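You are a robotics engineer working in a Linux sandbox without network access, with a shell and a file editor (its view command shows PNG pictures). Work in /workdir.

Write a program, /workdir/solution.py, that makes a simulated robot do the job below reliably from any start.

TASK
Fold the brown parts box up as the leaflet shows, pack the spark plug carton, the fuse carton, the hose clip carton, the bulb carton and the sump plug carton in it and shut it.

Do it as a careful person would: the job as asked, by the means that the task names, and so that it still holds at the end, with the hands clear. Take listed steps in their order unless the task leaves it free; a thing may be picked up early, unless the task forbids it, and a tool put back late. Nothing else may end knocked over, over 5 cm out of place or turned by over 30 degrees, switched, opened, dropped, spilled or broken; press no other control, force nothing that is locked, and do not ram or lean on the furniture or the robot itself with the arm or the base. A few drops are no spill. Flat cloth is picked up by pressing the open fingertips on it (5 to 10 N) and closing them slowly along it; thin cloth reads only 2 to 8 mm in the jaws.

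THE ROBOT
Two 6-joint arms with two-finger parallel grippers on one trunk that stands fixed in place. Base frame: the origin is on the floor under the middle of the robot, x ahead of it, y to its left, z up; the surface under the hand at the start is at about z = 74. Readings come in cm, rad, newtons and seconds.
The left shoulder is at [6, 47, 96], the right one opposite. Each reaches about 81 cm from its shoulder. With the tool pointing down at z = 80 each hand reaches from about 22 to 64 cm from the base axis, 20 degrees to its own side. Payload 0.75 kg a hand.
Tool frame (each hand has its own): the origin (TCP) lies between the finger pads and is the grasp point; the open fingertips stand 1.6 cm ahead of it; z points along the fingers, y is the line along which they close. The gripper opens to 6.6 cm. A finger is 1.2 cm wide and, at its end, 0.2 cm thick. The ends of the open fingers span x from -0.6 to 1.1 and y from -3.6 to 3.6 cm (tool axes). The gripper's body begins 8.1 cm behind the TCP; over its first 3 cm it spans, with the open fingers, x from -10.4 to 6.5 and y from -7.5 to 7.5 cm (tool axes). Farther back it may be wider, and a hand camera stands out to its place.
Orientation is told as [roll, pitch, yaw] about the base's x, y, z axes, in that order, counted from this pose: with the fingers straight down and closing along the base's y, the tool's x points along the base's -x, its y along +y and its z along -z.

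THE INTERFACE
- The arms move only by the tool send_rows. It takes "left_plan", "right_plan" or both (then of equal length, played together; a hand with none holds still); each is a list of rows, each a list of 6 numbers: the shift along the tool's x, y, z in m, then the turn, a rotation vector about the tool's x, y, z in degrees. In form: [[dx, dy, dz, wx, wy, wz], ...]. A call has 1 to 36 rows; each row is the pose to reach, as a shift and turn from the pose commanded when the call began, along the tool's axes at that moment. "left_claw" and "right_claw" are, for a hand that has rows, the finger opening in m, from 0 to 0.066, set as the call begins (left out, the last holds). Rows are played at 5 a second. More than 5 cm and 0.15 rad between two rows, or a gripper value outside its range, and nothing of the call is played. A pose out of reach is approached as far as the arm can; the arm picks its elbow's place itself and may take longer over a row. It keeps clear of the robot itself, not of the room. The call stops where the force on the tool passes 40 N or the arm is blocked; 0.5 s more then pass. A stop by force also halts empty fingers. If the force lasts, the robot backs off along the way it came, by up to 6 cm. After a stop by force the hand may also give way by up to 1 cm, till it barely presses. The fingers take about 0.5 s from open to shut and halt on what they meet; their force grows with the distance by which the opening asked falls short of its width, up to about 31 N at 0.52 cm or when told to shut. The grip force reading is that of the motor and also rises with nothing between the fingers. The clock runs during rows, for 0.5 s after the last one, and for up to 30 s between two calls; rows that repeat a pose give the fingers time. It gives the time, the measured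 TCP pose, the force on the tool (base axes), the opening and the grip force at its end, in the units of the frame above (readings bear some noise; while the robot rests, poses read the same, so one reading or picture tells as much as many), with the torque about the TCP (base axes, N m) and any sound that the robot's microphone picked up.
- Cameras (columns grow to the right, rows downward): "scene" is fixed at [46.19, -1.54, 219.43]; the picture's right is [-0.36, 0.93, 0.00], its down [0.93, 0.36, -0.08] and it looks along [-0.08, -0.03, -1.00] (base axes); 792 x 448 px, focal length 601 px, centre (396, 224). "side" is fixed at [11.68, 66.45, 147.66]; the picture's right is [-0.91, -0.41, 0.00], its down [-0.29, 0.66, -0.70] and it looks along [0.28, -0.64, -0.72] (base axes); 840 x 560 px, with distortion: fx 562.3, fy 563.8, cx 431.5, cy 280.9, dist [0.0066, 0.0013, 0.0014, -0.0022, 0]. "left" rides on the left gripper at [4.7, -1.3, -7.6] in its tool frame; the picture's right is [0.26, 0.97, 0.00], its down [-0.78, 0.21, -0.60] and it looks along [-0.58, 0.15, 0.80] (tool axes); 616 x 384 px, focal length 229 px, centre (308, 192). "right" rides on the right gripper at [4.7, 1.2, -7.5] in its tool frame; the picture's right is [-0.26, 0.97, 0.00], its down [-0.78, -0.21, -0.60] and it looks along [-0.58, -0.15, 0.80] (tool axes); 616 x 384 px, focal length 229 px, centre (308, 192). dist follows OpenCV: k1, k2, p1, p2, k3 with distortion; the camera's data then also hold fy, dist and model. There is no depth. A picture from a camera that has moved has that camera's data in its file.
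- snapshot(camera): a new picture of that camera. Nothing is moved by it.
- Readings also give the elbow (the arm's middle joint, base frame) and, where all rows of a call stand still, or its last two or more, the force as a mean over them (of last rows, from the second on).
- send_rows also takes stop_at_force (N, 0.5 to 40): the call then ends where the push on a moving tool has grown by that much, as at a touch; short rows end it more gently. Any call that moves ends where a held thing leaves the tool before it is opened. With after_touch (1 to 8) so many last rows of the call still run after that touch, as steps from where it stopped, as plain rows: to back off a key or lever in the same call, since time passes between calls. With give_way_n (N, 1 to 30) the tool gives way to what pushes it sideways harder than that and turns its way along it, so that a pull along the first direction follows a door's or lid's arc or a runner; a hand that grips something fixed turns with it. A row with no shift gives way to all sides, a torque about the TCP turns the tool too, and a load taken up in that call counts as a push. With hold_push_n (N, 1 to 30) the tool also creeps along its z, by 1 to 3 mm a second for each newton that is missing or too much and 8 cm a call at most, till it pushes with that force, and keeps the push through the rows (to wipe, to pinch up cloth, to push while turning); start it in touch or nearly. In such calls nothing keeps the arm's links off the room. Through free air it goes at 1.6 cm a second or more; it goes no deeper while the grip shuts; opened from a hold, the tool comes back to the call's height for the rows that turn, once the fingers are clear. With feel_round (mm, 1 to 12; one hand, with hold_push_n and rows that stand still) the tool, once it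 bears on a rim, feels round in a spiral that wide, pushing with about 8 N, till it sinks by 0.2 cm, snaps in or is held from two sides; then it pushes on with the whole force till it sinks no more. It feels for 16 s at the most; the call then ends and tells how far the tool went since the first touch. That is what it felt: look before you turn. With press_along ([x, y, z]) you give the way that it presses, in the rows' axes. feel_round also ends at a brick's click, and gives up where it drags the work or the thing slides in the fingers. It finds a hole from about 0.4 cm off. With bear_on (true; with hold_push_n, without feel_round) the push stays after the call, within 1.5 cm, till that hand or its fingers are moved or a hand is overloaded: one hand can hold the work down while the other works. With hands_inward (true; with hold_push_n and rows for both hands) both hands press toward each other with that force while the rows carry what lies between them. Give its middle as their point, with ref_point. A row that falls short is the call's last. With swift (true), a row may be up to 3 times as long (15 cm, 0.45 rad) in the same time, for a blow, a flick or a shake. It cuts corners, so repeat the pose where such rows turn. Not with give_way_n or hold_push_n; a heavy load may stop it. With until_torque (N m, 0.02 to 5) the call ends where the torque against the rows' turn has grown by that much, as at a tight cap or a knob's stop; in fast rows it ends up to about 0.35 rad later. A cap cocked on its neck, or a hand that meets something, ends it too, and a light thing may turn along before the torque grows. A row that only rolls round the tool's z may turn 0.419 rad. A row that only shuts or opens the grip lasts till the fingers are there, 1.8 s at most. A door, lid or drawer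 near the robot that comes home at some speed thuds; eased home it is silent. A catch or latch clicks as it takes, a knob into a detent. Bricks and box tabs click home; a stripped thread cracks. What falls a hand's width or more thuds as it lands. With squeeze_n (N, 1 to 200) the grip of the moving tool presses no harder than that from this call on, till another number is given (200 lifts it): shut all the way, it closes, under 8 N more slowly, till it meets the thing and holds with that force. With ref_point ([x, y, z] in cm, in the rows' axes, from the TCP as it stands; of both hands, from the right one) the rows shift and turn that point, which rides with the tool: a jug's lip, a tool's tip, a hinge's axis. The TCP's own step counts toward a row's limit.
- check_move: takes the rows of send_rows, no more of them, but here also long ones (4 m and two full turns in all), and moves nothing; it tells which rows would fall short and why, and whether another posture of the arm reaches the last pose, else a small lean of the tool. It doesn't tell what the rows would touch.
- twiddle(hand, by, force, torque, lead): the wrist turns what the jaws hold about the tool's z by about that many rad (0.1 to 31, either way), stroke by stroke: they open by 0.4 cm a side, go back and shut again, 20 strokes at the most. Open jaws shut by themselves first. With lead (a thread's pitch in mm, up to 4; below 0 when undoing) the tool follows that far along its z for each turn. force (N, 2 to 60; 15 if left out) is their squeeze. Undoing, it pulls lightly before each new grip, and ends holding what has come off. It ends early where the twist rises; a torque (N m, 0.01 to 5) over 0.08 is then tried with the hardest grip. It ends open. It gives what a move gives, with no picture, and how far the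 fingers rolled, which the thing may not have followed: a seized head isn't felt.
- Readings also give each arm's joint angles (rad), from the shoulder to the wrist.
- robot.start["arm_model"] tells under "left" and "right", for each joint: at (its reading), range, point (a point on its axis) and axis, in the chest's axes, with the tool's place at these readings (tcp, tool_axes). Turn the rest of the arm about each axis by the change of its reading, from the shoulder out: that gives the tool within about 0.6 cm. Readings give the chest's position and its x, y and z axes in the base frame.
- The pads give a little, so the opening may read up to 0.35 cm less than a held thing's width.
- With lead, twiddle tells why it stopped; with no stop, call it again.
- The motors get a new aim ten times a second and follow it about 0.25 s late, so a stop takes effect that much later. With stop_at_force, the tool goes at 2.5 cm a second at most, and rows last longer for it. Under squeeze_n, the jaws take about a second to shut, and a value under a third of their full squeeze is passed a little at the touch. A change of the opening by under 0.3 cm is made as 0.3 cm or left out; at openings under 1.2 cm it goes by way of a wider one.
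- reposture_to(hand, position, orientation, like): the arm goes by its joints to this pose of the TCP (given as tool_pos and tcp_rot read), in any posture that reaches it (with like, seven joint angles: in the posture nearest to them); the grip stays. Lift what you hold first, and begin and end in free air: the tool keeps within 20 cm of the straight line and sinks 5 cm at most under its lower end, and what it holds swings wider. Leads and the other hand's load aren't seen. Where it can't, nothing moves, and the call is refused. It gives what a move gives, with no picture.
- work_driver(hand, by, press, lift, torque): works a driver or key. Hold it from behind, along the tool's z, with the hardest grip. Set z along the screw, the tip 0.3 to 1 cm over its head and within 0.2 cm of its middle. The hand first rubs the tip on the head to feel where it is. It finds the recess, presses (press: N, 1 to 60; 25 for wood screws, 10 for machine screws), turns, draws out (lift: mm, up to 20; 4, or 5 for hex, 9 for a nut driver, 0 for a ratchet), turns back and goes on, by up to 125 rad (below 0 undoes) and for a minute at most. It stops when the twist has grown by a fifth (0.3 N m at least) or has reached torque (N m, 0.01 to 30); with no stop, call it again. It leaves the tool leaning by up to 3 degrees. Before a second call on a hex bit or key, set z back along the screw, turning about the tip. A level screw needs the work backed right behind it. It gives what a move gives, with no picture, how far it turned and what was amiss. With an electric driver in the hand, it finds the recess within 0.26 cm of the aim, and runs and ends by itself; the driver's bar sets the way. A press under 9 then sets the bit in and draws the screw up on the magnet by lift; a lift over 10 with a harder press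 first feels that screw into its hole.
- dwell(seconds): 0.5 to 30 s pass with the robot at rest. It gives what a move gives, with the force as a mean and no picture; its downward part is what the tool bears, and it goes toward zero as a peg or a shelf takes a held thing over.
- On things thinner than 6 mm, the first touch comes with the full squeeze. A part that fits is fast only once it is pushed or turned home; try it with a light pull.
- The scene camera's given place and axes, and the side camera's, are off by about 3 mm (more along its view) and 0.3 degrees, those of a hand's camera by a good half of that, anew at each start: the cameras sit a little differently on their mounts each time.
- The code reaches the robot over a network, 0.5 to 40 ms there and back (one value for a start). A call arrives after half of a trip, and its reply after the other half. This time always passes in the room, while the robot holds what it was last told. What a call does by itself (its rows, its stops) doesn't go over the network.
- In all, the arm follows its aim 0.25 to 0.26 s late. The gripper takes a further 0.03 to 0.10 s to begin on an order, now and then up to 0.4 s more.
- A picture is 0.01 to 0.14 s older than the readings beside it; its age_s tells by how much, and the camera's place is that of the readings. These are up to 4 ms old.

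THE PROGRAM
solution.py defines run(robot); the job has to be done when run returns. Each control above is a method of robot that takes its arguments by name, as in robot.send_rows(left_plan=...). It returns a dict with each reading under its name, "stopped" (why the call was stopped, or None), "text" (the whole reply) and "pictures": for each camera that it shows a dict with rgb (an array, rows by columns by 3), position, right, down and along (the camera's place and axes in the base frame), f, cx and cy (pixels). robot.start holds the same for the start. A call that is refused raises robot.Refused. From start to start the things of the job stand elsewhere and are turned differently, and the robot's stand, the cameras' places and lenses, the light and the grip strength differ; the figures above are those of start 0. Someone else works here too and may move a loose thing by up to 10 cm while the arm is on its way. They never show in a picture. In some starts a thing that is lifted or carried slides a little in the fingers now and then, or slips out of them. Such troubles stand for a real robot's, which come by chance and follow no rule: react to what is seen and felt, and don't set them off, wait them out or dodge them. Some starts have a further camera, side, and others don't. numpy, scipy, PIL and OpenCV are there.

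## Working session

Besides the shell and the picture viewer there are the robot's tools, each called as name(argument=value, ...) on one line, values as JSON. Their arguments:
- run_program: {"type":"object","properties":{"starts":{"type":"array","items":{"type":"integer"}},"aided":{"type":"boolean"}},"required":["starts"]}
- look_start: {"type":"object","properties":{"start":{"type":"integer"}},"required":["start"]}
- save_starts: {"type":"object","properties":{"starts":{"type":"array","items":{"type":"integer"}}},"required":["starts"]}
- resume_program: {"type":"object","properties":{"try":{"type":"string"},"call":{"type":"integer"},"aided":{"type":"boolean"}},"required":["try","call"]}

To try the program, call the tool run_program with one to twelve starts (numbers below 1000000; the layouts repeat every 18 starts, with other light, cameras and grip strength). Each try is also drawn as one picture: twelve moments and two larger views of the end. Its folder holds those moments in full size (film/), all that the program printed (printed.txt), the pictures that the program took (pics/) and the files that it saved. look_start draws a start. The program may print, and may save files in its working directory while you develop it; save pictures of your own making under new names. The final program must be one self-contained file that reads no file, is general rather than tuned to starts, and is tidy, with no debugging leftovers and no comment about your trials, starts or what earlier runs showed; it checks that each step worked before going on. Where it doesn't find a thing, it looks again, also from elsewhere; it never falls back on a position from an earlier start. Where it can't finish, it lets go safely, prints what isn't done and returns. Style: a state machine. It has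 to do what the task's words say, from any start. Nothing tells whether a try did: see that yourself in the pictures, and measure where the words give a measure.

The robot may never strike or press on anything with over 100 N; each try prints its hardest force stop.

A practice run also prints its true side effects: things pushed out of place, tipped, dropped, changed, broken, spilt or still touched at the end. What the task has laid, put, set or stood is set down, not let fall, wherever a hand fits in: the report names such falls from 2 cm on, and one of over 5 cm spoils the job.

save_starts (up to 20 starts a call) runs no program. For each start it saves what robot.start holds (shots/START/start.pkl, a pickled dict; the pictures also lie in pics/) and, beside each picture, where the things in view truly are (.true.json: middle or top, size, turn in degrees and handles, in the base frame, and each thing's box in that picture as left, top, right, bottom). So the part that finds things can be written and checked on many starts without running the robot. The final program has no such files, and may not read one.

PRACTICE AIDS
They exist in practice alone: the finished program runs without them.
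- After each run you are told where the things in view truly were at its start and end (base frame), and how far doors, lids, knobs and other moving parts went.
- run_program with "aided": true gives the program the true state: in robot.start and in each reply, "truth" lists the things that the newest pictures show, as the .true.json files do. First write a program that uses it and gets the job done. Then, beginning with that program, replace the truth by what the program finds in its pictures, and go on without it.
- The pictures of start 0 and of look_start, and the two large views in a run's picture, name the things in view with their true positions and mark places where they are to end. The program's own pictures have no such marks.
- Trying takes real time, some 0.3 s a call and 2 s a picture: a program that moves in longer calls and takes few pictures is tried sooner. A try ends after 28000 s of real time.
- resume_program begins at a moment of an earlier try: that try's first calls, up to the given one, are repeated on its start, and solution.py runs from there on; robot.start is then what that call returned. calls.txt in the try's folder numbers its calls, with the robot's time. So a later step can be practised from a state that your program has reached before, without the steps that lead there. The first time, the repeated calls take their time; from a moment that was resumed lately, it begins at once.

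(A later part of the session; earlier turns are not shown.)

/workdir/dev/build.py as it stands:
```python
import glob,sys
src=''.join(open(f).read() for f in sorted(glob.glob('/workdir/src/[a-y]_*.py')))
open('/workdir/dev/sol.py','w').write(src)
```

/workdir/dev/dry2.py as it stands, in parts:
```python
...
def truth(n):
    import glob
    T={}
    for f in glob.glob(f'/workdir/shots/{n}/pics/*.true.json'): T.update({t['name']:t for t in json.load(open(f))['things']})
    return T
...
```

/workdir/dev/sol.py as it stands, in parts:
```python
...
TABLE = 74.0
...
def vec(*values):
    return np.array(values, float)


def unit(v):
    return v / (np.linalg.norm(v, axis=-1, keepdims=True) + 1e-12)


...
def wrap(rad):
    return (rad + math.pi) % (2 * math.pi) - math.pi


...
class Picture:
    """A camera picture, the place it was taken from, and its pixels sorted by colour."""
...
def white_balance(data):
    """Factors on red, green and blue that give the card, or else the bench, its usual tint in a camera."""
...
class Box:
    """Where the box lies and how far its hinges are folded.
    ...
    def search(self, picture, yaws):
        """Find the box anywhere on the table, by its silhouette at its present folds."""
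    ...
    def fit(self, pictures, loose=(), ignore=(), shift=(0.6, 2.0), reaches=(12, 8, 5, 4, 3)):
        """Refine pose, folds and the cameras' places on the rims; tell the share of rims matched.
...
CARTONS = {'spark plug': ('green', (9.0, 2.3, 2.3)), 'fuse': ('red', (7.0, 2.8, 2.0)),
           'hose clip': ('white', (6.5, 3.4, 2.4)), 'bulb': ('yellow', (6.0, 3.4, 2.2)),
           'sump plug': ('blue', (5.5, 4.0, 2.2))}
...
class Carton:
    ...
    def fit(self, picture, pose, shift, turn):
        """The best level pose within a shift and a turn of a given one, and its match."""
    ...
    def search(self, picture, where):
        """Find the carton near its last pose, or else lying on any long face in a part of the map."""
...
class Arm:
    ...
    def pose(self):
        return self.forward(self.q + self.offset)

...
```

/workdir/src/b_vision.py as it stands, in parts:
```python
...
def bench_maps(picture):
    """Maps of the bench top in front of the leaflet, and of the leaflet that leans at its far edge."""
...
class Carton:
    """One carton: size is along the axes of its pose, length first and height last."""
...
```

```bash
cd /workdir/dev; cat > t_60.py <<'E'
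import pickle,json,cv2,numpy as np
from sol import *
D='../runs/078_start60/pics/'
def load(n):
    d=json.load(open(D+n+'.json')); d['rgb']=cv2.imread(D+n+'.png')[...,::-1].copy(); return d
print({k:v for k,v in load('008_left').items() if k!='rgb'})
st=pickle.load(open('../shots/60/start.pkl','rb'))
G={c:white_balance(d) for c,d in st['pictures'].items()}
for use in (0,1):
    P=Picture(load('005_scene'),G['scene'] if use else 1.0)
    box=Box(vec(40,0,TABLE),math.pi); box.search(P,np.radians(np.arange(0,360,3))); box=Box(box.centre,box.yaw); print(box.fit([P],shift=(2,4)),box.centre)
    for n in ['008','010','013','015','018','020']:
        p=Picture(load(n+'_left'),G['left'] if use else 1.0,slack=(2,8))
        print(n,round(box.fit([p],shift=(1e-3,1e-3),reaches=(40,30,20,12,8,5,4,3,3)),2),end='; ')
    print()
E
python t_60.py; cat t_scene.py
```

```text
{'position': [29.47, 14.16, 94.83], 'right': [0.6171, 0.7832, -0.0759], 'down': [0.5127, -0.3269, 0.7939], 'along': [0.597, -0.5288, -0.6033], 'f': 228.9, 'cx': 308.0, 'cy': 192.0, 'age_s': 0.037}
0.8637770897832817 [38.23953322  0.15001753 74.        ]
008 0.0; 010 0.0; 013 0.0; 015 0.06; 018 0.0; 020 0.0; 
0.8637770897832817 [38.25461112  0.14289069 74.        ]
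008 0.87; 010 0.77; 013 0.85; 015 0.87; 018 0.81; 020 0.79; 
from dry2 import *
import glob
from multiprocessing import Pool
def one(n):
    st=pickle.load(open(f'/workdir/shots/{n}/start.pkl','rb')); T=truth(n); o=[]
    bench,_=bench_maps(Picture(st['pictures']['scene']))
    for cam in ('scene','side'):
        if cam not in st['pictures']: continue
        p=Picture(st['pictures'][cam])
        for name in CARTONS:
            c=Carton(name); ok=c.search(p,bench); t=T.get(name+' carton')
            if t is None: continue
            if ok:
                e=np.linalg.norm((c.pose.p-t['centre'])[:2]); a=(math.degrees(math.atan2(c.pose.R[1,0],c.pose.R[0,0]))-t['yaw']+90)%180-90
                m=c.fit(p,c.pose,0.2,2)[1]
                o.append((n,cam,name,e,a,m,c.size[2]!=CARTONS[name][1][2]))
            else: o.append((n,cam,name,None,None,None,None))
    return o
if __name__=='__main__':
    ns=sorted(int(x.split('/')[-1]) for x in glob.glob('/workdir/shots/*'))
    R=sum(Pool(2).map(one,ns),[]); print(ns)
    for cam in ('scene','side'):
        r=[x for x in R if x[1]==cam]; ok=np.array([x[3:6] for x in r if x[3] is not None]); print(cam,len(r),len(ok),np.percentile(abs(ok),[2,50,90,100],axis=0).round(2).T.tolist())
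        for x in r:
            if cam=='scene' and x[3] is None or x[3] is not None and (x[3]>1.3 or abs(x[4])>12 or x[6]): print('  ',x)
```

```bash
cd /workdir/dev; cat > t_scene3.py <<'E'
from dry2 import *
import glob
from multiprocessing import Pool
def one(n):
    st=pickle.load(open(f'/workdir/shots/{n}/start.pkl','rb')); T=truth(n); o=[]
    G={c:white_balance(d) for c,d in st['pictures'].items()}
    p=Picture(st['pictures']['scene'],G['scene'])
    bench,leaf=bench_maps(p)
    box=Box(vec(40,0,TABLE),math.pi); f=box.search(p,np.radians(np.arange(0,360,3))); box=Box(box.centre,box.yaw); m=box.fit([p],shift=(2,4))
    b=T['brown parts box']
    info=[n,f,m,np.linalg.norm(box.centre[:2]-b['centre'][:2]),math.degrees(wrap(box.yaw-math.radians(b['yaw']))),bench.sum()/4,leaf[:,:].any(0).sum()/2]
    for cam in ('left','right','scene'):
        g=st['pictures'][cam]['rgb'].astype(np.float32).mean(2)
        info+=[np.median(abs(g-cv2.GaussianBlur(g,(0,0),1.5)))]
    for name in CARTONS:
        c=Carton(name); ok=c.search(p,bench); t=T.get(name+' carton')
        if t is None: continue
        if ok:
            e=np.linalg.norm((c.pose.p-t['centre'])[:2]); a=(math.degrees(math.atan2(c.pose.R[1,0],c.pose.R[0,0]))-t['yaw']+90)%180-90
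            m=c.fit(p,c.pose,0.2,2)[1]
            o.append((n,name,e,a,m,c.size[2]!=CARTONS[name][1][2]))
        else: o.append((n,name,None,None,None,t['centre']))
    return info,o
if __name__=='__main__':
    ns=sorted(int(x.split('/')[-1]) for x in glob.glob('/workdir/shots/*'))
    out=Pool(2).map(one,ns); I=np.array([i for i,_ in out],float); r=sum([o for _,o in out],[])
    print(np.percentile(I[:,1:],[0,5,50,95,100],axis=0).round(2))
    print(I[(I[:,2]<0.55)|(I[:,3]>1.2)].round(2))
    ok=np.array([x[2:5] for x in r if x[2] is not None]); print(len(r),len(ok),np.percentile(abs(ok),[2,50,90,100],axis=0).round(2).T.tolist())
    for x in r:
        if x[2] is None or (x[2]>1.3 or abs(x[3])>12 or x[5]): print('  ',x)
E
OMP_NUM_THREADS=1 timeout 560 python t_scene3.py
```

```text
[[   1.     0.6    0.    -0.8 5182.    46.     0.6    0.6    0.6]
 [   1.     0.7    0.1   -0.5 6001.5   48.     0.6    0.6    0.6]
 [   1.     0.8    0.5   -0.1 6672.1   50.5    1.     0.9    0.9]
 [   1.     0.9    1.3    0.4 7007.5   56.5    1.7    1.6    1.7]
 [   1.     0.9    1.8    0.8 7058.2   62.     1.9    1.9    1.9]]
[[  60.     1.     0.8    1.4   -0.3 6773.5   54.5    1.1    0.8    0.9]
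 [1006.     1.     0.8    1.6   -0.1 6359.8   50.5    1.     1.1    1.1]
 [1026.     1.     0.8    1.6   -0.1 6065.2   50.     1.7    1.5    1.5]
 [1033.     1.     0.9    1.3   -0.1 6619.8   49.5    1.6    1.4    0.6]
 [1046.     1.     0.9    1.3   -0.5 6900.8   52.5    0.9    1.5    0.6]
 [1051.     1.     0.8    1.8    0.1 6539.8   49.     1.8    1.     1.1]
 [1068.     1.     0.9    1.3   -0.1 6516.    50.     0.6    0.9    0.8]
 [1072.     1.     0.9    1.4    0.3 6972.2   50.5    0.6    1.3    0.7]]
490 433 [[0.12, 0.61, 1.24, 3.13], [0.08, 1.8, 5.15, 89.48], [0.52, 0.91, 0.98, 1.0]]
   (0, 'spark plug', None, None, None, [30.4, 39.1, 75.1])
   (2, 'fuse', None, None, None, [42.8, 44.6, 75.0])
   (3, 'spark plug', None, None, None, [49.2, 24.2, 75.1])
   (5, 'sump plug', None, None, None, [41.6, -30.3, 75.1])
   (6, 'hose clip', None, None, None, [53.6, 25.1, 75.2])
   (7, 'fuse', None, None, None, [33.7, 30.1, 75.0])
   (7, 'sump plug', None, None, None, [45.2, -35.9, 75.1])
   (8, 'spark plug', None, None, None, [32.0, 49.0, 75.1])
   (8, 'hose clip', None, None, None, [43.1, 39.2, 75.2])
   (8, 'bulb', np.float64(1.5805231675766958), 2.119999999999976, np.float64(0.9847470238095238), np.False_)
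   (8, 'sump plug', np.float64(1.3959944384127), 1.5600000000000023, np.float64(0.9609723772321428), np.False_)
   (10, 'fuse', np.float64(3.130733321921692), 86.32, np.float64(0.6451671464102608), np.False_)
   (12, 'fuse', None, None, None, [44.3, 29.7, 75.0])
   (13, 'hose clip', None, None, None, [21.8, 28.9, 75.2])
   (60, 'fuse', np.float64(1.7657891811009807), -1.079999999999984, np.float64(0.5400884719122023), np.False_)
   (60, 'hose clip', np.float64(0.8647788274305398), -48.160000000000025, np.float64(0.5900714510963077), np.False_)
   (60, 'bulb', np.float64(1.452686300876367), -3.920000000000016, np.float64(0.9182942708333333), np.False_)
   (60, 'sump plug', np.float64(1.3425065589733982), 0.47999999999998977, np.float64(0.9634021577380952), np.False_)
   (1000, 'bulb', np.float64(0.786930518316322), -17.28000000000003, np.float64(0.5053827194940477), np.False_)
   (1002, 'fuse', None, None, None, [44.3, 29.7, 75.0])
   (1006, 'spark plug', np.float64(1.7249505677366928), 2.7200000000000273, np.float64(0.9268043154761905), np.False_)
   (1006, 'fuse', np.float64(1.6393711761631504), 0.9199999999999591, np.float64(0.6773594447544642), np.False_)
   (1006, 'hose clip', np.float64(1.6359560515467566), -1.4800000000000182, np.float64(0.9695638020833333), np.False_)
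   (1006, 'sump plug', np.float64(1.342573400218301), 0.9199999999999875, np.float64(0.9949776785714286), np.False_)
   (1007, 'fuse', None, None, None, [37.0, 37.9, 75.0])
   (1008, 'fuse', None, None, None, [55.8, 24.0, 75.0])
   (1008, 'sump plug', None, None, None, [38.5, -46.0, 75.1])
   (1009, 'hose clip', None, None, None, [41.5, 34.2, 75.2])
   (1009, 'bulb', None, None, None, [38.1, -35.9, 75.1])
   (1011, 'fuse', None, None, None, [40.1, 28.9, 75.0])
   (1012, 'spark plug', np.float64(1.3215336312082797), 2.4799999999999613, np.float64(0.7430013020833333), np.False_)
   (1014, 'fuse', None, None, None, [38.6, 34.5, 75.0])
   (1017, 'hose clip', None, None, None, [42.2, 33.8, 75.2])
   (1018, 'hose clip', None, None, None, [35.3, 41.6, 75.2])
   (1020, 'fuse', None, None, None, [44.3, 29.7, 75.0])
   (1021, 'fuse', np.float64(0.6052363736770583), -12.480000000000018, np.float64(0.6206621442522321), np.False_)
   (1021, 'hose clip', None, None, None, [21.8, 28.9, 75.2])
   (1025, 'spark plug', None, None, None, [26.4, 24.5, 75.1])
   (1026, 'spark plug', np.float64(1.5325042877358075), 3.1200000000000045, np.float64(0.9688662574404762), np.False_)
   (1026, 'fuse', np.float64(1.5838070761885905), 1.8799999999999955, np.float64(0.8487227387925464), np.False_)
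   (1026, 'hose clip', np.float64(1.4326186049947442), -2.519999999999982, np.float64(0.7708304268973214), np.False_)
   (1026, 'bulb', np.float64(1.748926751272549), -2.8799999999999955, np.float64(0.9197562081473214), np.False_)
   (1026, 'sump plug', np.float64(1.8019514863033328), -3.1200000000000045, np.float64(0.5278650919596354), np.False_)
   (1028, 'fuse', None, None, None, [42.8, 44.6, 75.0])
   (1028, 'hose clip', None, None, None, [54.2, 31.7, 75.2])
   (1029, 'fuse', None, None, None, [40.1, 28.9, 75.0])
   (1030, 'spark plug', None, None, None, [38.2, 27.9, 75.1])
   (1030, 'bulb', None, None, None, [24.4, -45.3, 75.1])
   (1032, 'fuse', np.float64(3.1228431003397596), 89.47999999999999, np.float64(0.5181594122023809), np.False_)
   (1033, 'bulb', np.float64(1.3509421395408563), 2.480000000000018, np.float64(0.9314429873511905), np.False_)
   (1033, 'sump plug', None, None, None, [45.2, -35.9, 75.1])
   (1036, 'hose clip', None, None, None, [35.3, 41.6, 75.2])
   (1037, 'bulb', None, None, None, [30.1, -39.8, 75.1])
   (1038, 'spark plug', np.float64(1.4263485105962013), 0.47999999999998977, np.float64(0.6119210379464286), np.False_)
   (1038, 'bulb', None, None, None, [37.6, -34.4, 75.1])
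   (1039, 'hose clip', None, None, None, [21.8, 28.9, 75.2])
   (1040, 'bulb', None, None, None, [35.2, -42.4, 75.1])
   (1042, 'spark plug', None, None, None, [36.1, 35.3, 75.1])
   (1042, 'hose clip', None, None, None, [49.1, 33.7, 75.2])
   (1044, 'hose clip', None, None, None, [42.0, 37.2, 75.2])
   (1046, 'fuse', None, None, None, [42.8, 44.6, 75.0])
   (1046, 'hose clip', None, None, None, [54.2, 31.7, 75.2])
   (1046, 'bulb', np.float64(1.367763243179302), -1.5199999999999818, np.float64(0.9114350818452381), np.False_)
   (1046, 'sump plug', np.float64(1.4211099147006678), 3.519999999999982, np.float64(0.59295654296875), np.False_)
   (1047, 'spark plug', None, None, None, [49.2, 24.2, 75.1])
   (1047, 'fuse', None, None, None, [40.1, 28.9, 75.0])
   (1048, 'fuse', None, None, None, [26.9, 43.8, 75.0])
   (1050, 'sump plug', np.float64(1.2198100610771518), 73.83999999999997, np.float64(0.5516706194196428), np.False_)
   (1051, 'spark plug', np.float64(1.7058541768358682), 0.5600000000000023, np.float64(0.9678780691964286), np.False_)
   (1051, 'fuse', np.float64(1.8228456819483283), 3.319999999999993, np.float64(0.7725539434523809), np.False_)
   (1051, 'hose clip', np.float64(1.8184610487710517), 0.2400000000000091, np.float64(0.9680757068452381), np.False_)
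   (1051, 'bulb', np.float64(1.8218517323502077), 0.07999999999998408, np.float64(0.9105515252976191), np.False_)
   (1051, 'sump plug', np.float64(2.049424832354288), -2.0800000000000125, np.float64(0.5982753208705356), np.False_)
   (1052, 'hose clip', None, None, None, [43.1, 39.2, 75.2])
   (1053, 'spark plug', np.float64(1.330252716573753), 0.11999999999999034, np.float64(0.9593447730654763), np.False_)
   (1053, 'fuse', np.float64(1.410716595958508), 2.0799999999999983, np.float64(0.8347632998511905), np.False_)
   (1057, 'fuse', None, None, None, [45.0, 23.2, 75.0])
   (1057, 'bulb', None, None, None, [42.5, -44.6, 75.1])
   (1058, 'bulb', None, None, None, [35.2, -42.4, 75.1])
   (1059, 'hose clip', None, None, None, [45.3, 48.1, 75.2])
   (1063, 'hose clip', None, None, None, [41.5, 34.2, 75.2])
   (1065, 'spark plug', None, None, None, [49.2, 24.2, 75.1])
   (1065, 'fuse', np.float64(2.6080398146690964), -9.920000000000016, np.float64(0.6458827427455357), np.False_)
   (1068, 'sump plug', np.float64(1.201631035604126), 26.319999999999993, np.float64(0.527680797057393), np.False_)
   (1069, 'sump plug', None, None, None, [45.2, -35.9, 75.1])
   (1071, 'fuse', None, None, None, [36.9, 43.5, 75.0])
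   (1071, 'hose clip', None, None, None, [42.2, 33.8, 75.2])
   (1071, 'sump plug', np.float64(1.3437791934776628), -0.5200000000000102, np.float64(0.9927222842261905), np.False_)
   (1072, 'spark plug', np.float64(1.4615298220954496), -0.0800000000000125, np.float64(0.9745396205357143), np.False_)
   (1072, 'fuse', np.float64(1.334428951921635), -3.5200000000000102, np.float64(0.5492591857910156), np.False_)
   (1072, 'hose clip', np.float64(1.4882507451385758), 0.47999999999998977, np.float64(0.9926641555059523), np.False_)
   (1072, 'bulb', np.float64(1.7880382987827925), -8.639999999999986, np.float64(0.6737263997395833), np.False_)
   (1073, 'spark plug', None, None, None, [42.7, 37.9, 75.1])
   (1075, 'hose clip', np.float64(1.3223118293235532), -5.8799999999999955, np.float64(0.7402989844737543), np.False_)
   (1075, 'bulb', None, None, None, [42.5, -44.6, 75.1])
   (1078, 'hose clip', None, None, None, [49.1, 33.7, 75.2])
   (1079, 'fuse', None, None, None, [37.0, 37.9, 75.0])
```

```bash
cd /workdir/dev; cat > t_scene4.py <<'E'
from dry2 import *
import glob
def one(n,reaches,extra=0):
    st=pickle.load(open(f'/workdir/shots/{n}/start.pkl','rb')); T=truth(n)
    d=st['pictures']['scene']; b=T['brown parts box']
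    p=Picture(d,white_balance(d),slack=(0.35,0.3))
    box=Box(vec(*b['centre'][:2],TABLE),math.radians(b['yaw']))
    if extra:
        b2=copy.deepcopy(box); q=Picture(d,white_balance(d)); b2.fit([q],shift=(2,4)); box.centre=box.centre+extra*unit(box.centre-b2.centre)
    m=box.fit([p],shift=(1e-3,1e-3),reaches=reaches)
    return round(m,2)
for n in (60,1006,1026,1033,1046,1051,1068,1072,1000,1001):
    print(n,[one(n,r,e) for r in ((8,6,4,3,3),(16,12,8,6,4,3,3)) for e in (0,0.5,1.2)])
E
OMP_NUM_THREADS=1 python t_scene4.py
```

```text
60 [np.float64(0.79), np.float64(0.79), np.float64(0.79), np.float64(0.79), np.float64(0.79), np.float64(0.79)]
1006 [np.float64(0.81), np.float64(0.81), np.float64(0.8), np.float64(0.81), np.float64(0.81), np.float64(0.8)]
1026 [np.float64(0.81), np.float64(0.8), np.float64(0.8), np.float64(0.81), np.float64(0.8), np.float64(0.8)]
1033 [np.float64(0.88), np.float64(0.88), np.float64(0.88), np.float64(0.88), np.float64(0.88), np.float64(0.88)]
1046 [np.float64(0.86), np.float64(0.86), np.float64(0.86), np.float64(0.86), np.float64(0.86), np.float64(0.86)]
1051 [np.float64(0.79), np.float64(0.79), np.float64(0.79), np.float64(0.8), np.float64(0.79), np.float64(0.79)]
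1068 [np.float64(0.86), np.float64(0.86), np.float64(0.86), np.float64(0.86), np.float64(0.86), np.float64(0.86)]
1072 [np.float64(0.88), np.float64(0.88), np.float64(0.88), np.float64(0.88), np.float64(0.88), np.float64(0.88)]
1000 [np.float64(0.76), np.float64(0.77), np.float64(0.77), np.float64(0.76), np.float64(0.77), np.float64(0.77)]
1001 [np.float64(0.84), np.float64(0.83), np.float64(0.83), np.float64(0.83), np.float64(0.83), np.float64(0.83)]
```

```bash
cd /workdir/dev; python build.py; cp -r ../src src_079; ls *.png | head -50; ls ../runs | sed 's/_start.*//' | uniq | tr '\n' ' '; grep -l -i leaf *.py | head
```

```text
ov0.png
ov1.png
side0.png
v.png
v1.png
002 003 004 005 006 007 008 009 010 011 012 013 014 015 016 017 018 019 020 021 022 023 024 025 026 027 028 029 030 031 032 033 034 035 036 037 038 039 040 041 042 043 044 045 046 047 048 049 050 051 052 053 054 055 056 057 058 059 060 061 062 063 064 065 066 067 068 069 070 071 072 073 074 075 076 077 078 dry.py
dry2.py
lay.py
sol.py
t_b.py
t_scene3.py
```

```bash
cd /workdir; ls . runs/002*/ runs/002*/pics runs/003*/pics | head -80; ls *.png 2>/dev/null
```

```text
.:
dev
pics
runs
shots
solution.py
src
start0

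runs/002_start9/:
calls.txt
film
film.png
pics
printed.txt
solution.py

runs/002_start9/pics:
000_left.json
000_left.png
000_right.json
000_right.png
000_scene.json
000_scene.png
000_side.json
000_side.png
002_scene.json
002_scene.png
003_side.json
003_side.png
005_left.json
005_left.png
007_left.json
007_left.png
010_left.json
010_left.png
012_left.json
012_left.png
014_left.json
014_left.png
018_right.json
018_right.png
020_right.json
020_right.png

runs/003_start9/pics:
000_left.json
000_left.png
000_right.json
000_right.png
000_scene.json
000_scene.png
000_side.json
000_side.png
003_right.json
003_right.png
004_left.json
004_left.png
007_right.json
007_right.png
009_right.json
009_right.png
011_right.json
011_right.png
014_right.json
014_right.png
015_left.json
015_left.png
017_right.json
017_right.png
020_right.json
020_right.png
022_left.json
022_left.png
025_scene.json
025_scene.png
027_left.json
027_left.png
029_left.json
029_left.png
```

```bash
cd /workdir; ls pics; python -c "
import cv2,numpy as np,glob
fs=sorted(glob.glob('runs/002_start9/pics/0[01][0-9]_left.png')+glob.glob('runs/002_start9/pics/0[12][0-9]_right.png'))[1:7]
print(fs)
ims=[cv2.imread(f) for f in fs]
while len(ims)<6: ims.append(ims[0]*0)
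cv2.imwrite('dev/v.png',np.vstack([np.hstack(ims[:3]),np.hstack(ims[3:6])]))
"
```

```text
['runs/002_start9/pics/005_left.png', 'runs/002_start9/pics/007_left.png', 'runs/002_start9/pics/010_left.png', 'runs/002_start9/pics/012_left.png', 'runs/002_start9/pics/014_left.png', 'runs/002_start9/pics/018_right.png']
```

View /workdir/dev/v.png

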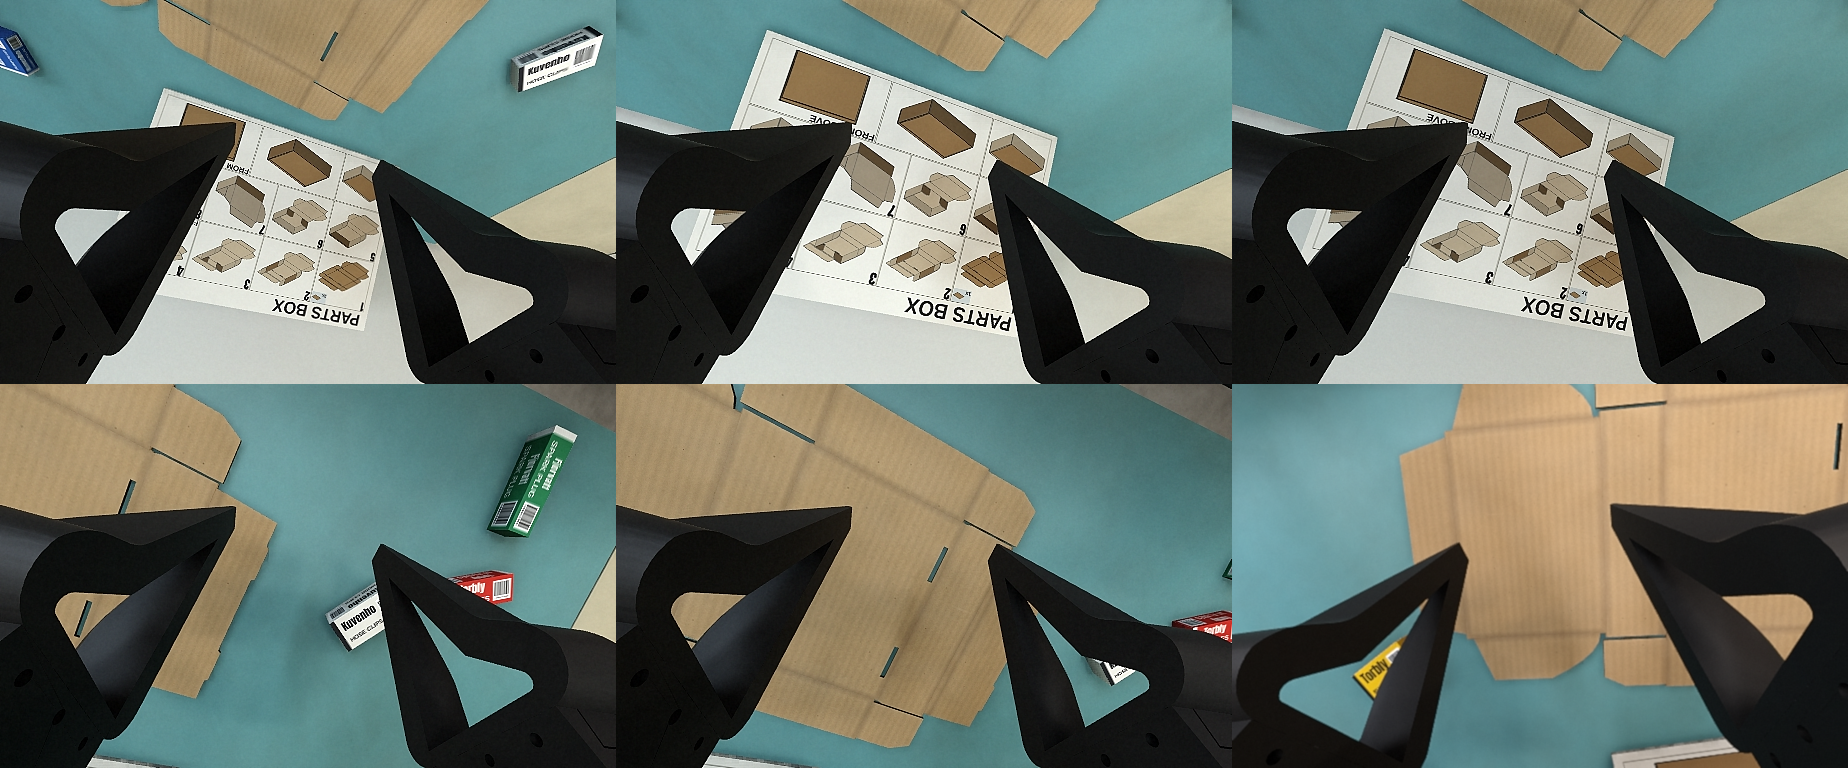

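```bash
cd /workdir; python -c "
import cv2,numpy as np,glob
fs=['runs/003_start9/pics/%s.png'%n for n in ('003_right','004_left','007_right','009_right','011_right','014_right')]
ims=[cv2.imread(f)[::-1,::-1] for f in fs]
cv2.imwrite('dev/v.png',np.vstack([np.hstack(ims[:3]),np.hstack(ims[3:6])]))
"
```

```text
(no output)
```

View /workdir/dev/v.png

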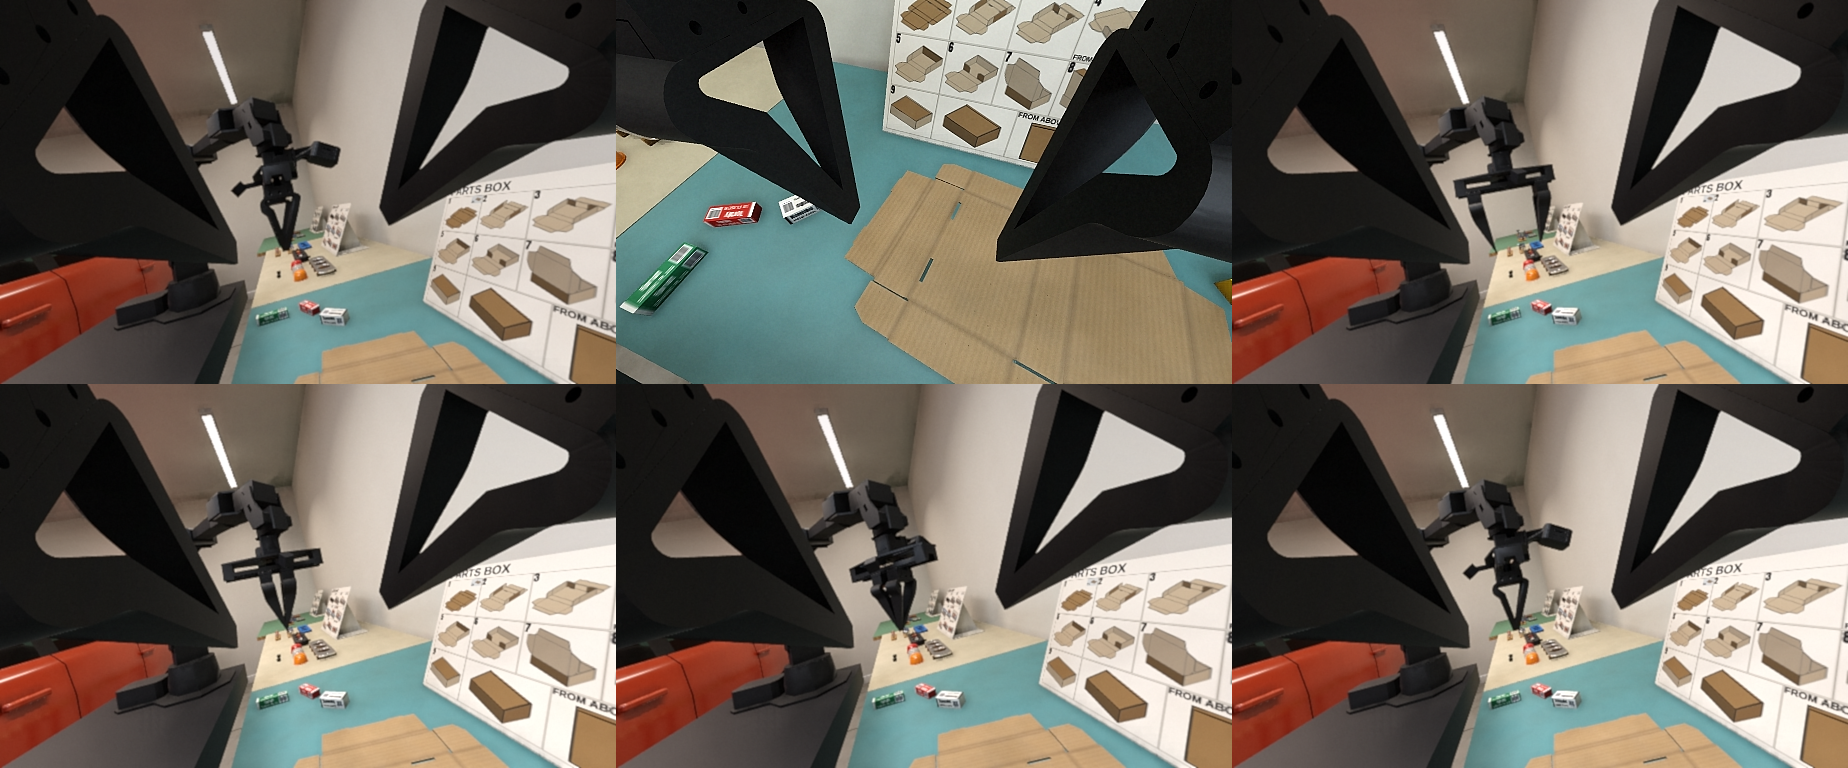

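```bash
cd /workdir/runs; grep -l "||" */trace.txt | tr '\n' ' '; echo; grep -h "||" */trace.txt | grep -E "crease_lid_panel|turn_front_ear" | awk '{print}' | cut -c1-40,150-260 | head -90
```

```text
055_start9/trace.txt 056_start7/trace.txt 057_start7/trace.txt 058_start9/trace.txt 059_start7/trace.txt 060_start9/trace.txt 061_start9/trace.txt 062_start9/trace.txt 063_start9/trace.txt 065_start0/trace.txt 065_start1/trace.txt 065_start2/trace.txt 065_start4/trace.txt 065_start5/trace.txt 065_start9/trace.txt 066_start0/trace.txt 066_start2/trace.txt 066_start3/trace.txt 066_start6/trace.txt 066_start7/trace.txt 066_start8/trace.txt 066_start9/trace.txt 067_start10/trace.txt 067_start11/trace.txt 067_start12/trace.txt 067_start13/trace.txt 067_start14/trace.txt 067_start15/trace.txt 067_start16/trace.txt 067_start17/trace.txt 067_start3/trace.txt 067_start6/trace.txt 067_start7/trace.txt 067_start8/trace.txt 069_start18/trace.txt 069_start19/trace.txt 069_start20/trace.txt 069_start21/trace.txt 069_start22/trace.txt 069_start23/trace.txt 069_start25/trace.txt 069_start26/trace.txt 069_start27/trace.txt 069_start28/trace.txt 069_start31/trace.txt 069_start35/trace.txt 072_start19/trace.txt 072_start22/trace.txt 072_start23/trace.txt 072_start24/trace.txt 072_start29/trace.txt 072_start30/trace.txt 072_start31/trace.txt 072_start32/trace.txt 072_start33/trace.txt 072_start34/trace.txt 072_start35/trace.txt 072_start36/trace.txt 074_start19/trace.txt 074_start20/trace.txt 074_start21/trace.txt 074_start22/trace.txt 074_start23/trace.txt 074_start25/trace.txt 074_start26/trace.txt 074_start27/trace.txt 074_start28/trace.txt 074_start31/trace.txt 074_start33/trace.txt 074_start35/trace.txt 075_start19/trace.txt 
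```

```bash
cd /workdir/runs; sed -n '/^back_ears/,/^pack/p' 077_start37/out.txt | cut -c1-200; grep -h "look" 077_*/out.txt | grep -oE "(near wing|far wing|flap|back)=[-0-9]+\([-0-9.]+\)" | sed 's/=.*(/ /; s/)//' | sort | awk '{k=$1" "$2; if($1=="flap"||$1=="back"){k=$1;v=$2}else{v=$3}; a[k]=a[k]" "int(v)} END{for(k in a)print k, a[k]}'; cat ../dev/dry2.py
```

```text
back_ears @368 t=598
  sweep_back_ear[1, 156] @373 t=605
      look@383 box [40.74  3.84] 183.2 err [0.14 0.24] 0.2 near back ear=99(98.9)
  sweep_back_ear[-1, 156] @383 t=630
      look@392 box [40.77  3.84] 183.2 err [0.07 0.24] 0.2 far back ear=94(93.1)
lid_panels @395 t=660
      look@398 box [40.83  3.79] 183.3 err [0.13 0.19] 0.3 
  drag_box @398 t=660
      look@403 box [40.84  3.77] 183.3 err [0.14 0.17] 0.3 
      look@411 box [40.28  4.18] 180.4 err [0.08 0.18] 0.4 
  hold_down['left', 15.5, 38] @411 t=675
      look@416 box [40.29  4.2 ] 180.4 err [0.09 0.2 ] 0.4 
  start_panel['right', 42, 0.3] @420 t=686
      ground -0.08
      look@437 box [40.06  4.14] 181.7 err [0.06 0.14] -0.3 near wing=10(12.6)
  crease_lid_panel['near wing', 150] @437 t=707
      look@448 box [40.04  4.16] 181.7 err [0.14 0.16] -0.3 near wing=92(91.3)
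  start_panel['right', 42, 0.3] @449 t=732
      ground -0.03
      look@465 box [40.02  4.18] 181.7 err [0.12 0.18] -0.3 far wing=20(19.5)
  crease_lid_panel['far wing', 150] @465 t=752
      look@476 box [40.05  4.17] 181.6 err [0.15 0.17] -0.4 far wing=97(97.3)
  start_panel['right', 42, 0.3] @477 t=779
      ground -0.00
      look@494 box [40.07  4.24] 181.5 err [0.07 0.24] 0.5 flap=16(15.0)
  crease_lid_panel['flap', 124] @494 t=800
      look@505 box [40.06  4.29] 181.5 err [0.06 0.19] 0.5 flap=74(74.4)
back_wall @507 t=823
  drag_box @507 t=823
      look@512 box [40.07  4.19] 181.5 err [0.07 0.19] 0.5 
      look@520 box [35.36  2.26] 180.6 err [0.06 0.16] -0.4 
  hold_down['left', 0, 22] @520 t=836
      look@525 box [35.38  2.22] 180.6 err [0.08 0.12] -0.4 top=85(91.7) near front ear=82(89.6)
  lift_lid @528 t=845
  raise_back @536 t=862
      look@548 box [35.61  2.14] 181.4 err [0.11 0.14] 0.4 top=84(91.5) back=43(43.3) lid=0(13.3) near front ear=82(89.6)
pack @548 t=890
far wing  16 16 17 17 18 18 18 18 18 19 19 19 92 95 95 95 96 96 96 97 97 98 98 98
back  43 43 43 43 43 43 43 43 43 43 43 43
flap  0 12 12 12 13 13 13 14 15 15 15 15 17 74 74 74 74 75 75 75 75 76 77 77 78
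near wing  11 11 12 12 12 12 12 12 12 13 14 15 91 91 91 91 91 92 92 92 93 93 93 93 93 93 93 94
"""dry run: ideal arms, truth instead of vision"""
import traceback,sys,json,pickle,time
from sol import *
from scipy.spatial.distance import cdist
np.set_printoptions(precision=1,suppress=True,linewidth=200)
class Fake:
    class Refused(Exception): pass
    def __init__(s,n): s.start=pickle.load(open(f'/workdir/shots/{n}/start.pkl','rb'))
def truth(n):
    import glob
    T={}
    for f in glob.glob(f'/workdir/shots/{n}/pics/*.true.json'): T.update({t['name']:t for t in json.load(open(f))['things']})
    return T
REST={'side':92,'front ear':88,'back ear':95,'wing':95,'flap':76}
class Dry(Job):
    TRIES=1
    def __init__(s,n,verbose=0):
        super().__init__(Fake(n)); s.T=truth(n); s.verbose=verbose; s.t=0; s.calls=0; s.npic=0; s.clear(); s.moves=[]; s.stack=[]
    def clear(s): s.where={}; s.w=dict(apart=99,low=99,plat=99,leaf=0,q1=0,cart=99)
    def reposture(s,arm,p): arm.q=arm.inverse(Pose(p,TOOL_DOWN)); arm.restart()
    def dwell(s,t): s.t+=t; s.calls+=1
    def settle(s,*a): s.t+=1; s.calls+=1
    def find_blank(s):
        s.bench,s.leaflet=bench_maps(Picture(s.robot.start['pictures']['scene'])); b=s.T['brown parts box']
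        s.box=Box(vec(*b['centre'][:2],74),math.radians(b['yaw']))
        for c in s.cartons:
            t=s.T.get(c.name+' carton'); c.pose=Pose(vec(*t['centre']),rot(Z*math.radians(t['yaw'])))
    def calibrate_on_blank(s):
        for arm in s.arms:
            for offset, away, across, roll in CALIBRATION_VIEWS:
                point = s.box.centre + vec(*offset) * [1, arm.side, 1]
                out = unit((point - arm.shoulder) * [1, 1, 0])
                axes = frame(-Z + out * away + np.cross(Z, out) * across * arm.side, rot(Z * math.radians(roll * arm.side)) @ -out)
                s.swing(arm, arm.raised(Pose(point, axes), 0), claw=OPEN, rest=2)
            s.stow(arm)
    def find_cartons(s): pass
    def spot(s,*a): s.npic+=1; return 0.
    def hand_picture(s,a): return None
    def cartons_show(s): return False
    def look(s,ranges=None,viewer=None):
        s.npic+=3
        for h in ranges or {}:
            if ranges[h][1]<=45: s.box.angle[h]=20
            elif ranges[h][1]>100: s.box.angle[h]=[v for k,v in REST.items() if k in h][0]
        return s.box.angle
    def pinch(s,arm,what): s.go(arm,[arm.goal],claw=0,rest=4)
    def transfer(s,c,plan,*a):
        s.moves.append(f'{c.name}:{plan.arm.name[0]}:{plan.cost:.1f}'); s.cw=c.size[1]; c.fit=lambda *a:(None,0); s.cur=c
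        r=super().transfer(c,plan,*a); s.cw=0; s.cur=None; return r
    def slide(s,c): s.moves.append(f'SLIDE {c.name}'); s.cur=c; super().slide(c); s.cur=None
    cw=0; cur=None
    def clamp_front(s): s.cw=1; super().clamp_front(); s.cw=0
    def play(s,*plans,**o):
        n=max(len(p.rows) for p in plans); w=s.w; s.t+=n*.2+.5; s.calls+=1
        for p in plans:
            if p.claw is not None: p.arm.gap=max(p.claw,s.cw)
            if p.push is not None: p.arm.push=p.push
        if s.box is None or s.cartons[0].pose is None: return
        others=cKDTree(np.vstack([c.points() for c in s.cartons if c is not s.cur and c not in s.packed]+[np.zeros((1,3))]))
        for k in range(n):
            for p in plans:
                A=p.arm; q=p.rows[min(k,len(p.rows)-1)]
                if abs(q-A.wanted).max()>.5: print('JUMP',s.stack,A.name,A.wanted,q)
                A.q=A.wanted=q; w['q1']=max(w['q1'],q[1])
            P={A:A.pose.p+gripper_points(A.gap)@A.pose.R.T for A in s.arms}
            old=dict(w)
            if np.linalg.norm(s.arms[0].pose.p-s.arms[1].pose.p)<35: w['apart']=min(w['apart'],cdist(*P.values()).min())
            for p in plans:
                A=p.arm; x=P[A]; b=x[gripper_points(A.gap)[:,2]<-7]; w['low']=min(w['low'],b[:,2].min()-74)
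                w['plat']=min(w['plat'],np.hypot((x[:,0]-18).clip(0),(x[:,2]-83.3).clip(0)).min()); w['leaf']=max(w['leaf'],(x[:,0]-.8*(x[:,2]-74))[abs(x[:,1])<46].max(initial=0))
                w['cart']=min(w['cart'],others.query(x,distance_upper_bound=9)[0].min())
            for key in w:
                if w[key]!=old[key]: s.where[key]=' '.join(f'{f.name}:{f.lineno}' for f in traceback.extract_stack()[:-1] if 'sol.py' in f.filename and f.name not in('run','go','swing'))[-75:]+f' row {k}/{n}'
def traced(name):
    def f(s,*a,**k):
        s.clear(); s.stack=[name]; t=s.t
        try: return getattr(Job,name)(s,*a,**k)
        finally:
            w=s.w; bad=[f'\n        {k} {s.where[k]}' for k,b in dict(apart=w['apart']<1.3,low=w['low']<1.5,plat=w['plat']<1.3,leaf=w['leaf']>59.5 and name!='pack',cart=w['cart']<1).items() if b]
            if s.verbose or bad: print('  ',name,f't {s.t-t:.0f}',' '.join(f'{k} {v:.1f}' if k!='q1' else f'q1 {v:.2f}' for k,v in w.items()),*bad)
    return f
for x in list(State)[:-1]: setattr(Dry,x.name.lower(),traced(x.name.lower()))
if __name__=='__main__':
    for n in map(int,sys.argv[2:]):
        t0=time.time(); g=Dry(n,int(sys.argv[1])); print('start',n); g.run(); print('  t %.0f calls %d pics %d cpu %.0f'%(g.t,g.calls,g.npic,time.time()-t0),g.moves)
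```

```bash
cd /workdir/dev; cat ../src/a_geometry.py; grep -n "LID_PLACE\|bring_box_to" ../src/*.py; sed -n '/def bring_box_to/,/def pack_carton/p' ../src/e_cartons.py
```

```text
"""Fold the parts box, pack the five cartons and shut the lid.

Lengths are in cm, forces in N, hinge and tool angles in degrees, joint angles in rad.
"""
import copy
import math
import re
from collections import Counter, namedtuple
from enum import Enum
from functools import partial
from itertools import product

import cv2
import numpy as np
from scipy.optimize import least_squares
from scipy.spatial import cKDTree
from scipy.spatial.transform import Rotation

TABLE = 74.0
HANDS = ('left', 'right')
X, Y, Z = np.eye(3)


class Trouble(Exception):
    """A step did not work out; it may be tried again."""


# ---------------------------------------------------------------- geometry

Pose = namedtuple('Pose', 'p R')


def vec(*values):
    return np.array(values, float)


def unit(v):
    return v / (np.linalg.norm(v, axis=-1, keepdims=True) + 1e-12)


def dot(a, b):
    return (a * b).sum(-1)


def cos(degrees):
    return math.cos(math.radians(degrees))


def sin(degrees):
    return math.sin(math.radians(degrees))


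def wrap(rad):
    return (rad + math.pi) % (2 * math.pi) - math.pi


def rot(rotvec):
    """Rotation matrix of a rotation vector in rad."""
    return cv2.Rodrigues(np.asarray(rotvec, float))[0]


def rotvec(R):
    return Rotation.from_matrix(R).as_rotvec()


def turn_between(a, b):
    return math.acos(np.clip((np.trace(a.T @ b) - 1) / 2, -1, 1))


def frame(z, x):
    """Right-handed axes with the given z, and x as near to the given one as can be."""
    z = unit(z)
    x = unit(x - z * (z @ x))
    return np.column_stack([x, np.cross(z, x), z])


def lean(degrees, toward):
    """Direction of fingers that point down while the gripper's body leans toward a side."""
    return -Z * cos(degrees) - unit(toward) * sin(degrees)


def grid(*spans, step):
    """Points that fill a block, given its (low, high) span along each axis."""
    axes = [np.linspace(low, high, int((high - low) / step) + 2) for low, high in spans]
    return np.stack(np.meshgrid(*axes), -1).reshape(-1, len(spans))


../src/d_workplace.py:8:LID_PLACE = FOLDING_PLACE._replace(y=4.2)
../src/e_cartons.py:187:    def bring_box_to(self, place, slack=1.0, y=0.0):
../src/g_job.py:99:        self.bring_box_to(FOLDING_PLACE)
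../src/g_job.py:110:        self.bring_box_to(FOLDING_PLACE)
../src/g_job.py:119:        self.bring_box_to(FOLDING_PLACE)
../src/g_job.py:134:        self.bring_box_to(FOLDING_PLACE, 1.6)
../src/g_job.py:145:        self.bring_box_to(LID_PLACE, y=19.8)
../src/g_job.py:159:        self.bring_box_to(PACKING_PLACE, 1.2)
    def bring_box_to(self, place, slack=1.0, y=0.0):
        """Clear the way and slide the box until the part that is worked on, at some y, is in reach."""
        for _ in range(4):
            self.clear_room(place)
            if self.is_at(place, slack, y):
                return
            self.drag_box(place)
        if not self.is_at(place, 2 * slack, y):
            raise Trouble('the box does not slide to its place')

    def lies_inside(self, carton):
        local = self.box.local(carton.points())
        return abs(local[:, 0]).max() < 9.2 and -5.2 < local[:, 1].min() and local[:, 1].max() < 6.9

    def cartons_show(self):
        """Whether the cartons' colours can be seen from above inside the box."""
        picture = self.scene_picture()
        pixels = picture.project(self.box.world(grid((-8, 8), (-4.5, 5.5), (2.5, 2.6), step=0.5)))[None]
        return sum(picture.sample(colour, pixels).mean() for colour in ('green', 'red', 'blue')) > 0.02

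    def slot(self, carton):
        """A carton's pose in the box; in the back row, midway between what stands before and behind it."""
        x, y, along, _ = SLOTS[carton.name]
        if along is Y:
            things = self.box.local(np.vstack([self.box.surface()] + [each.points() for each in self.packed]))
            lane = things[(abs(things[:, 0] - x) < carton.size[1] / 2 + 0.3) & (things[:, 2] > 1), 1]
            y = np.clip((lane[lane < y].max() + lane[lane > y].min(initial=7)) / 2, y - 0.3, y + 0.4)
        return Pose(self.box.world((x, y, CARD + carton.size[2] / 2)), frame(Z, self.box.axes @ along))

    def pack_carton(self, carton):
```

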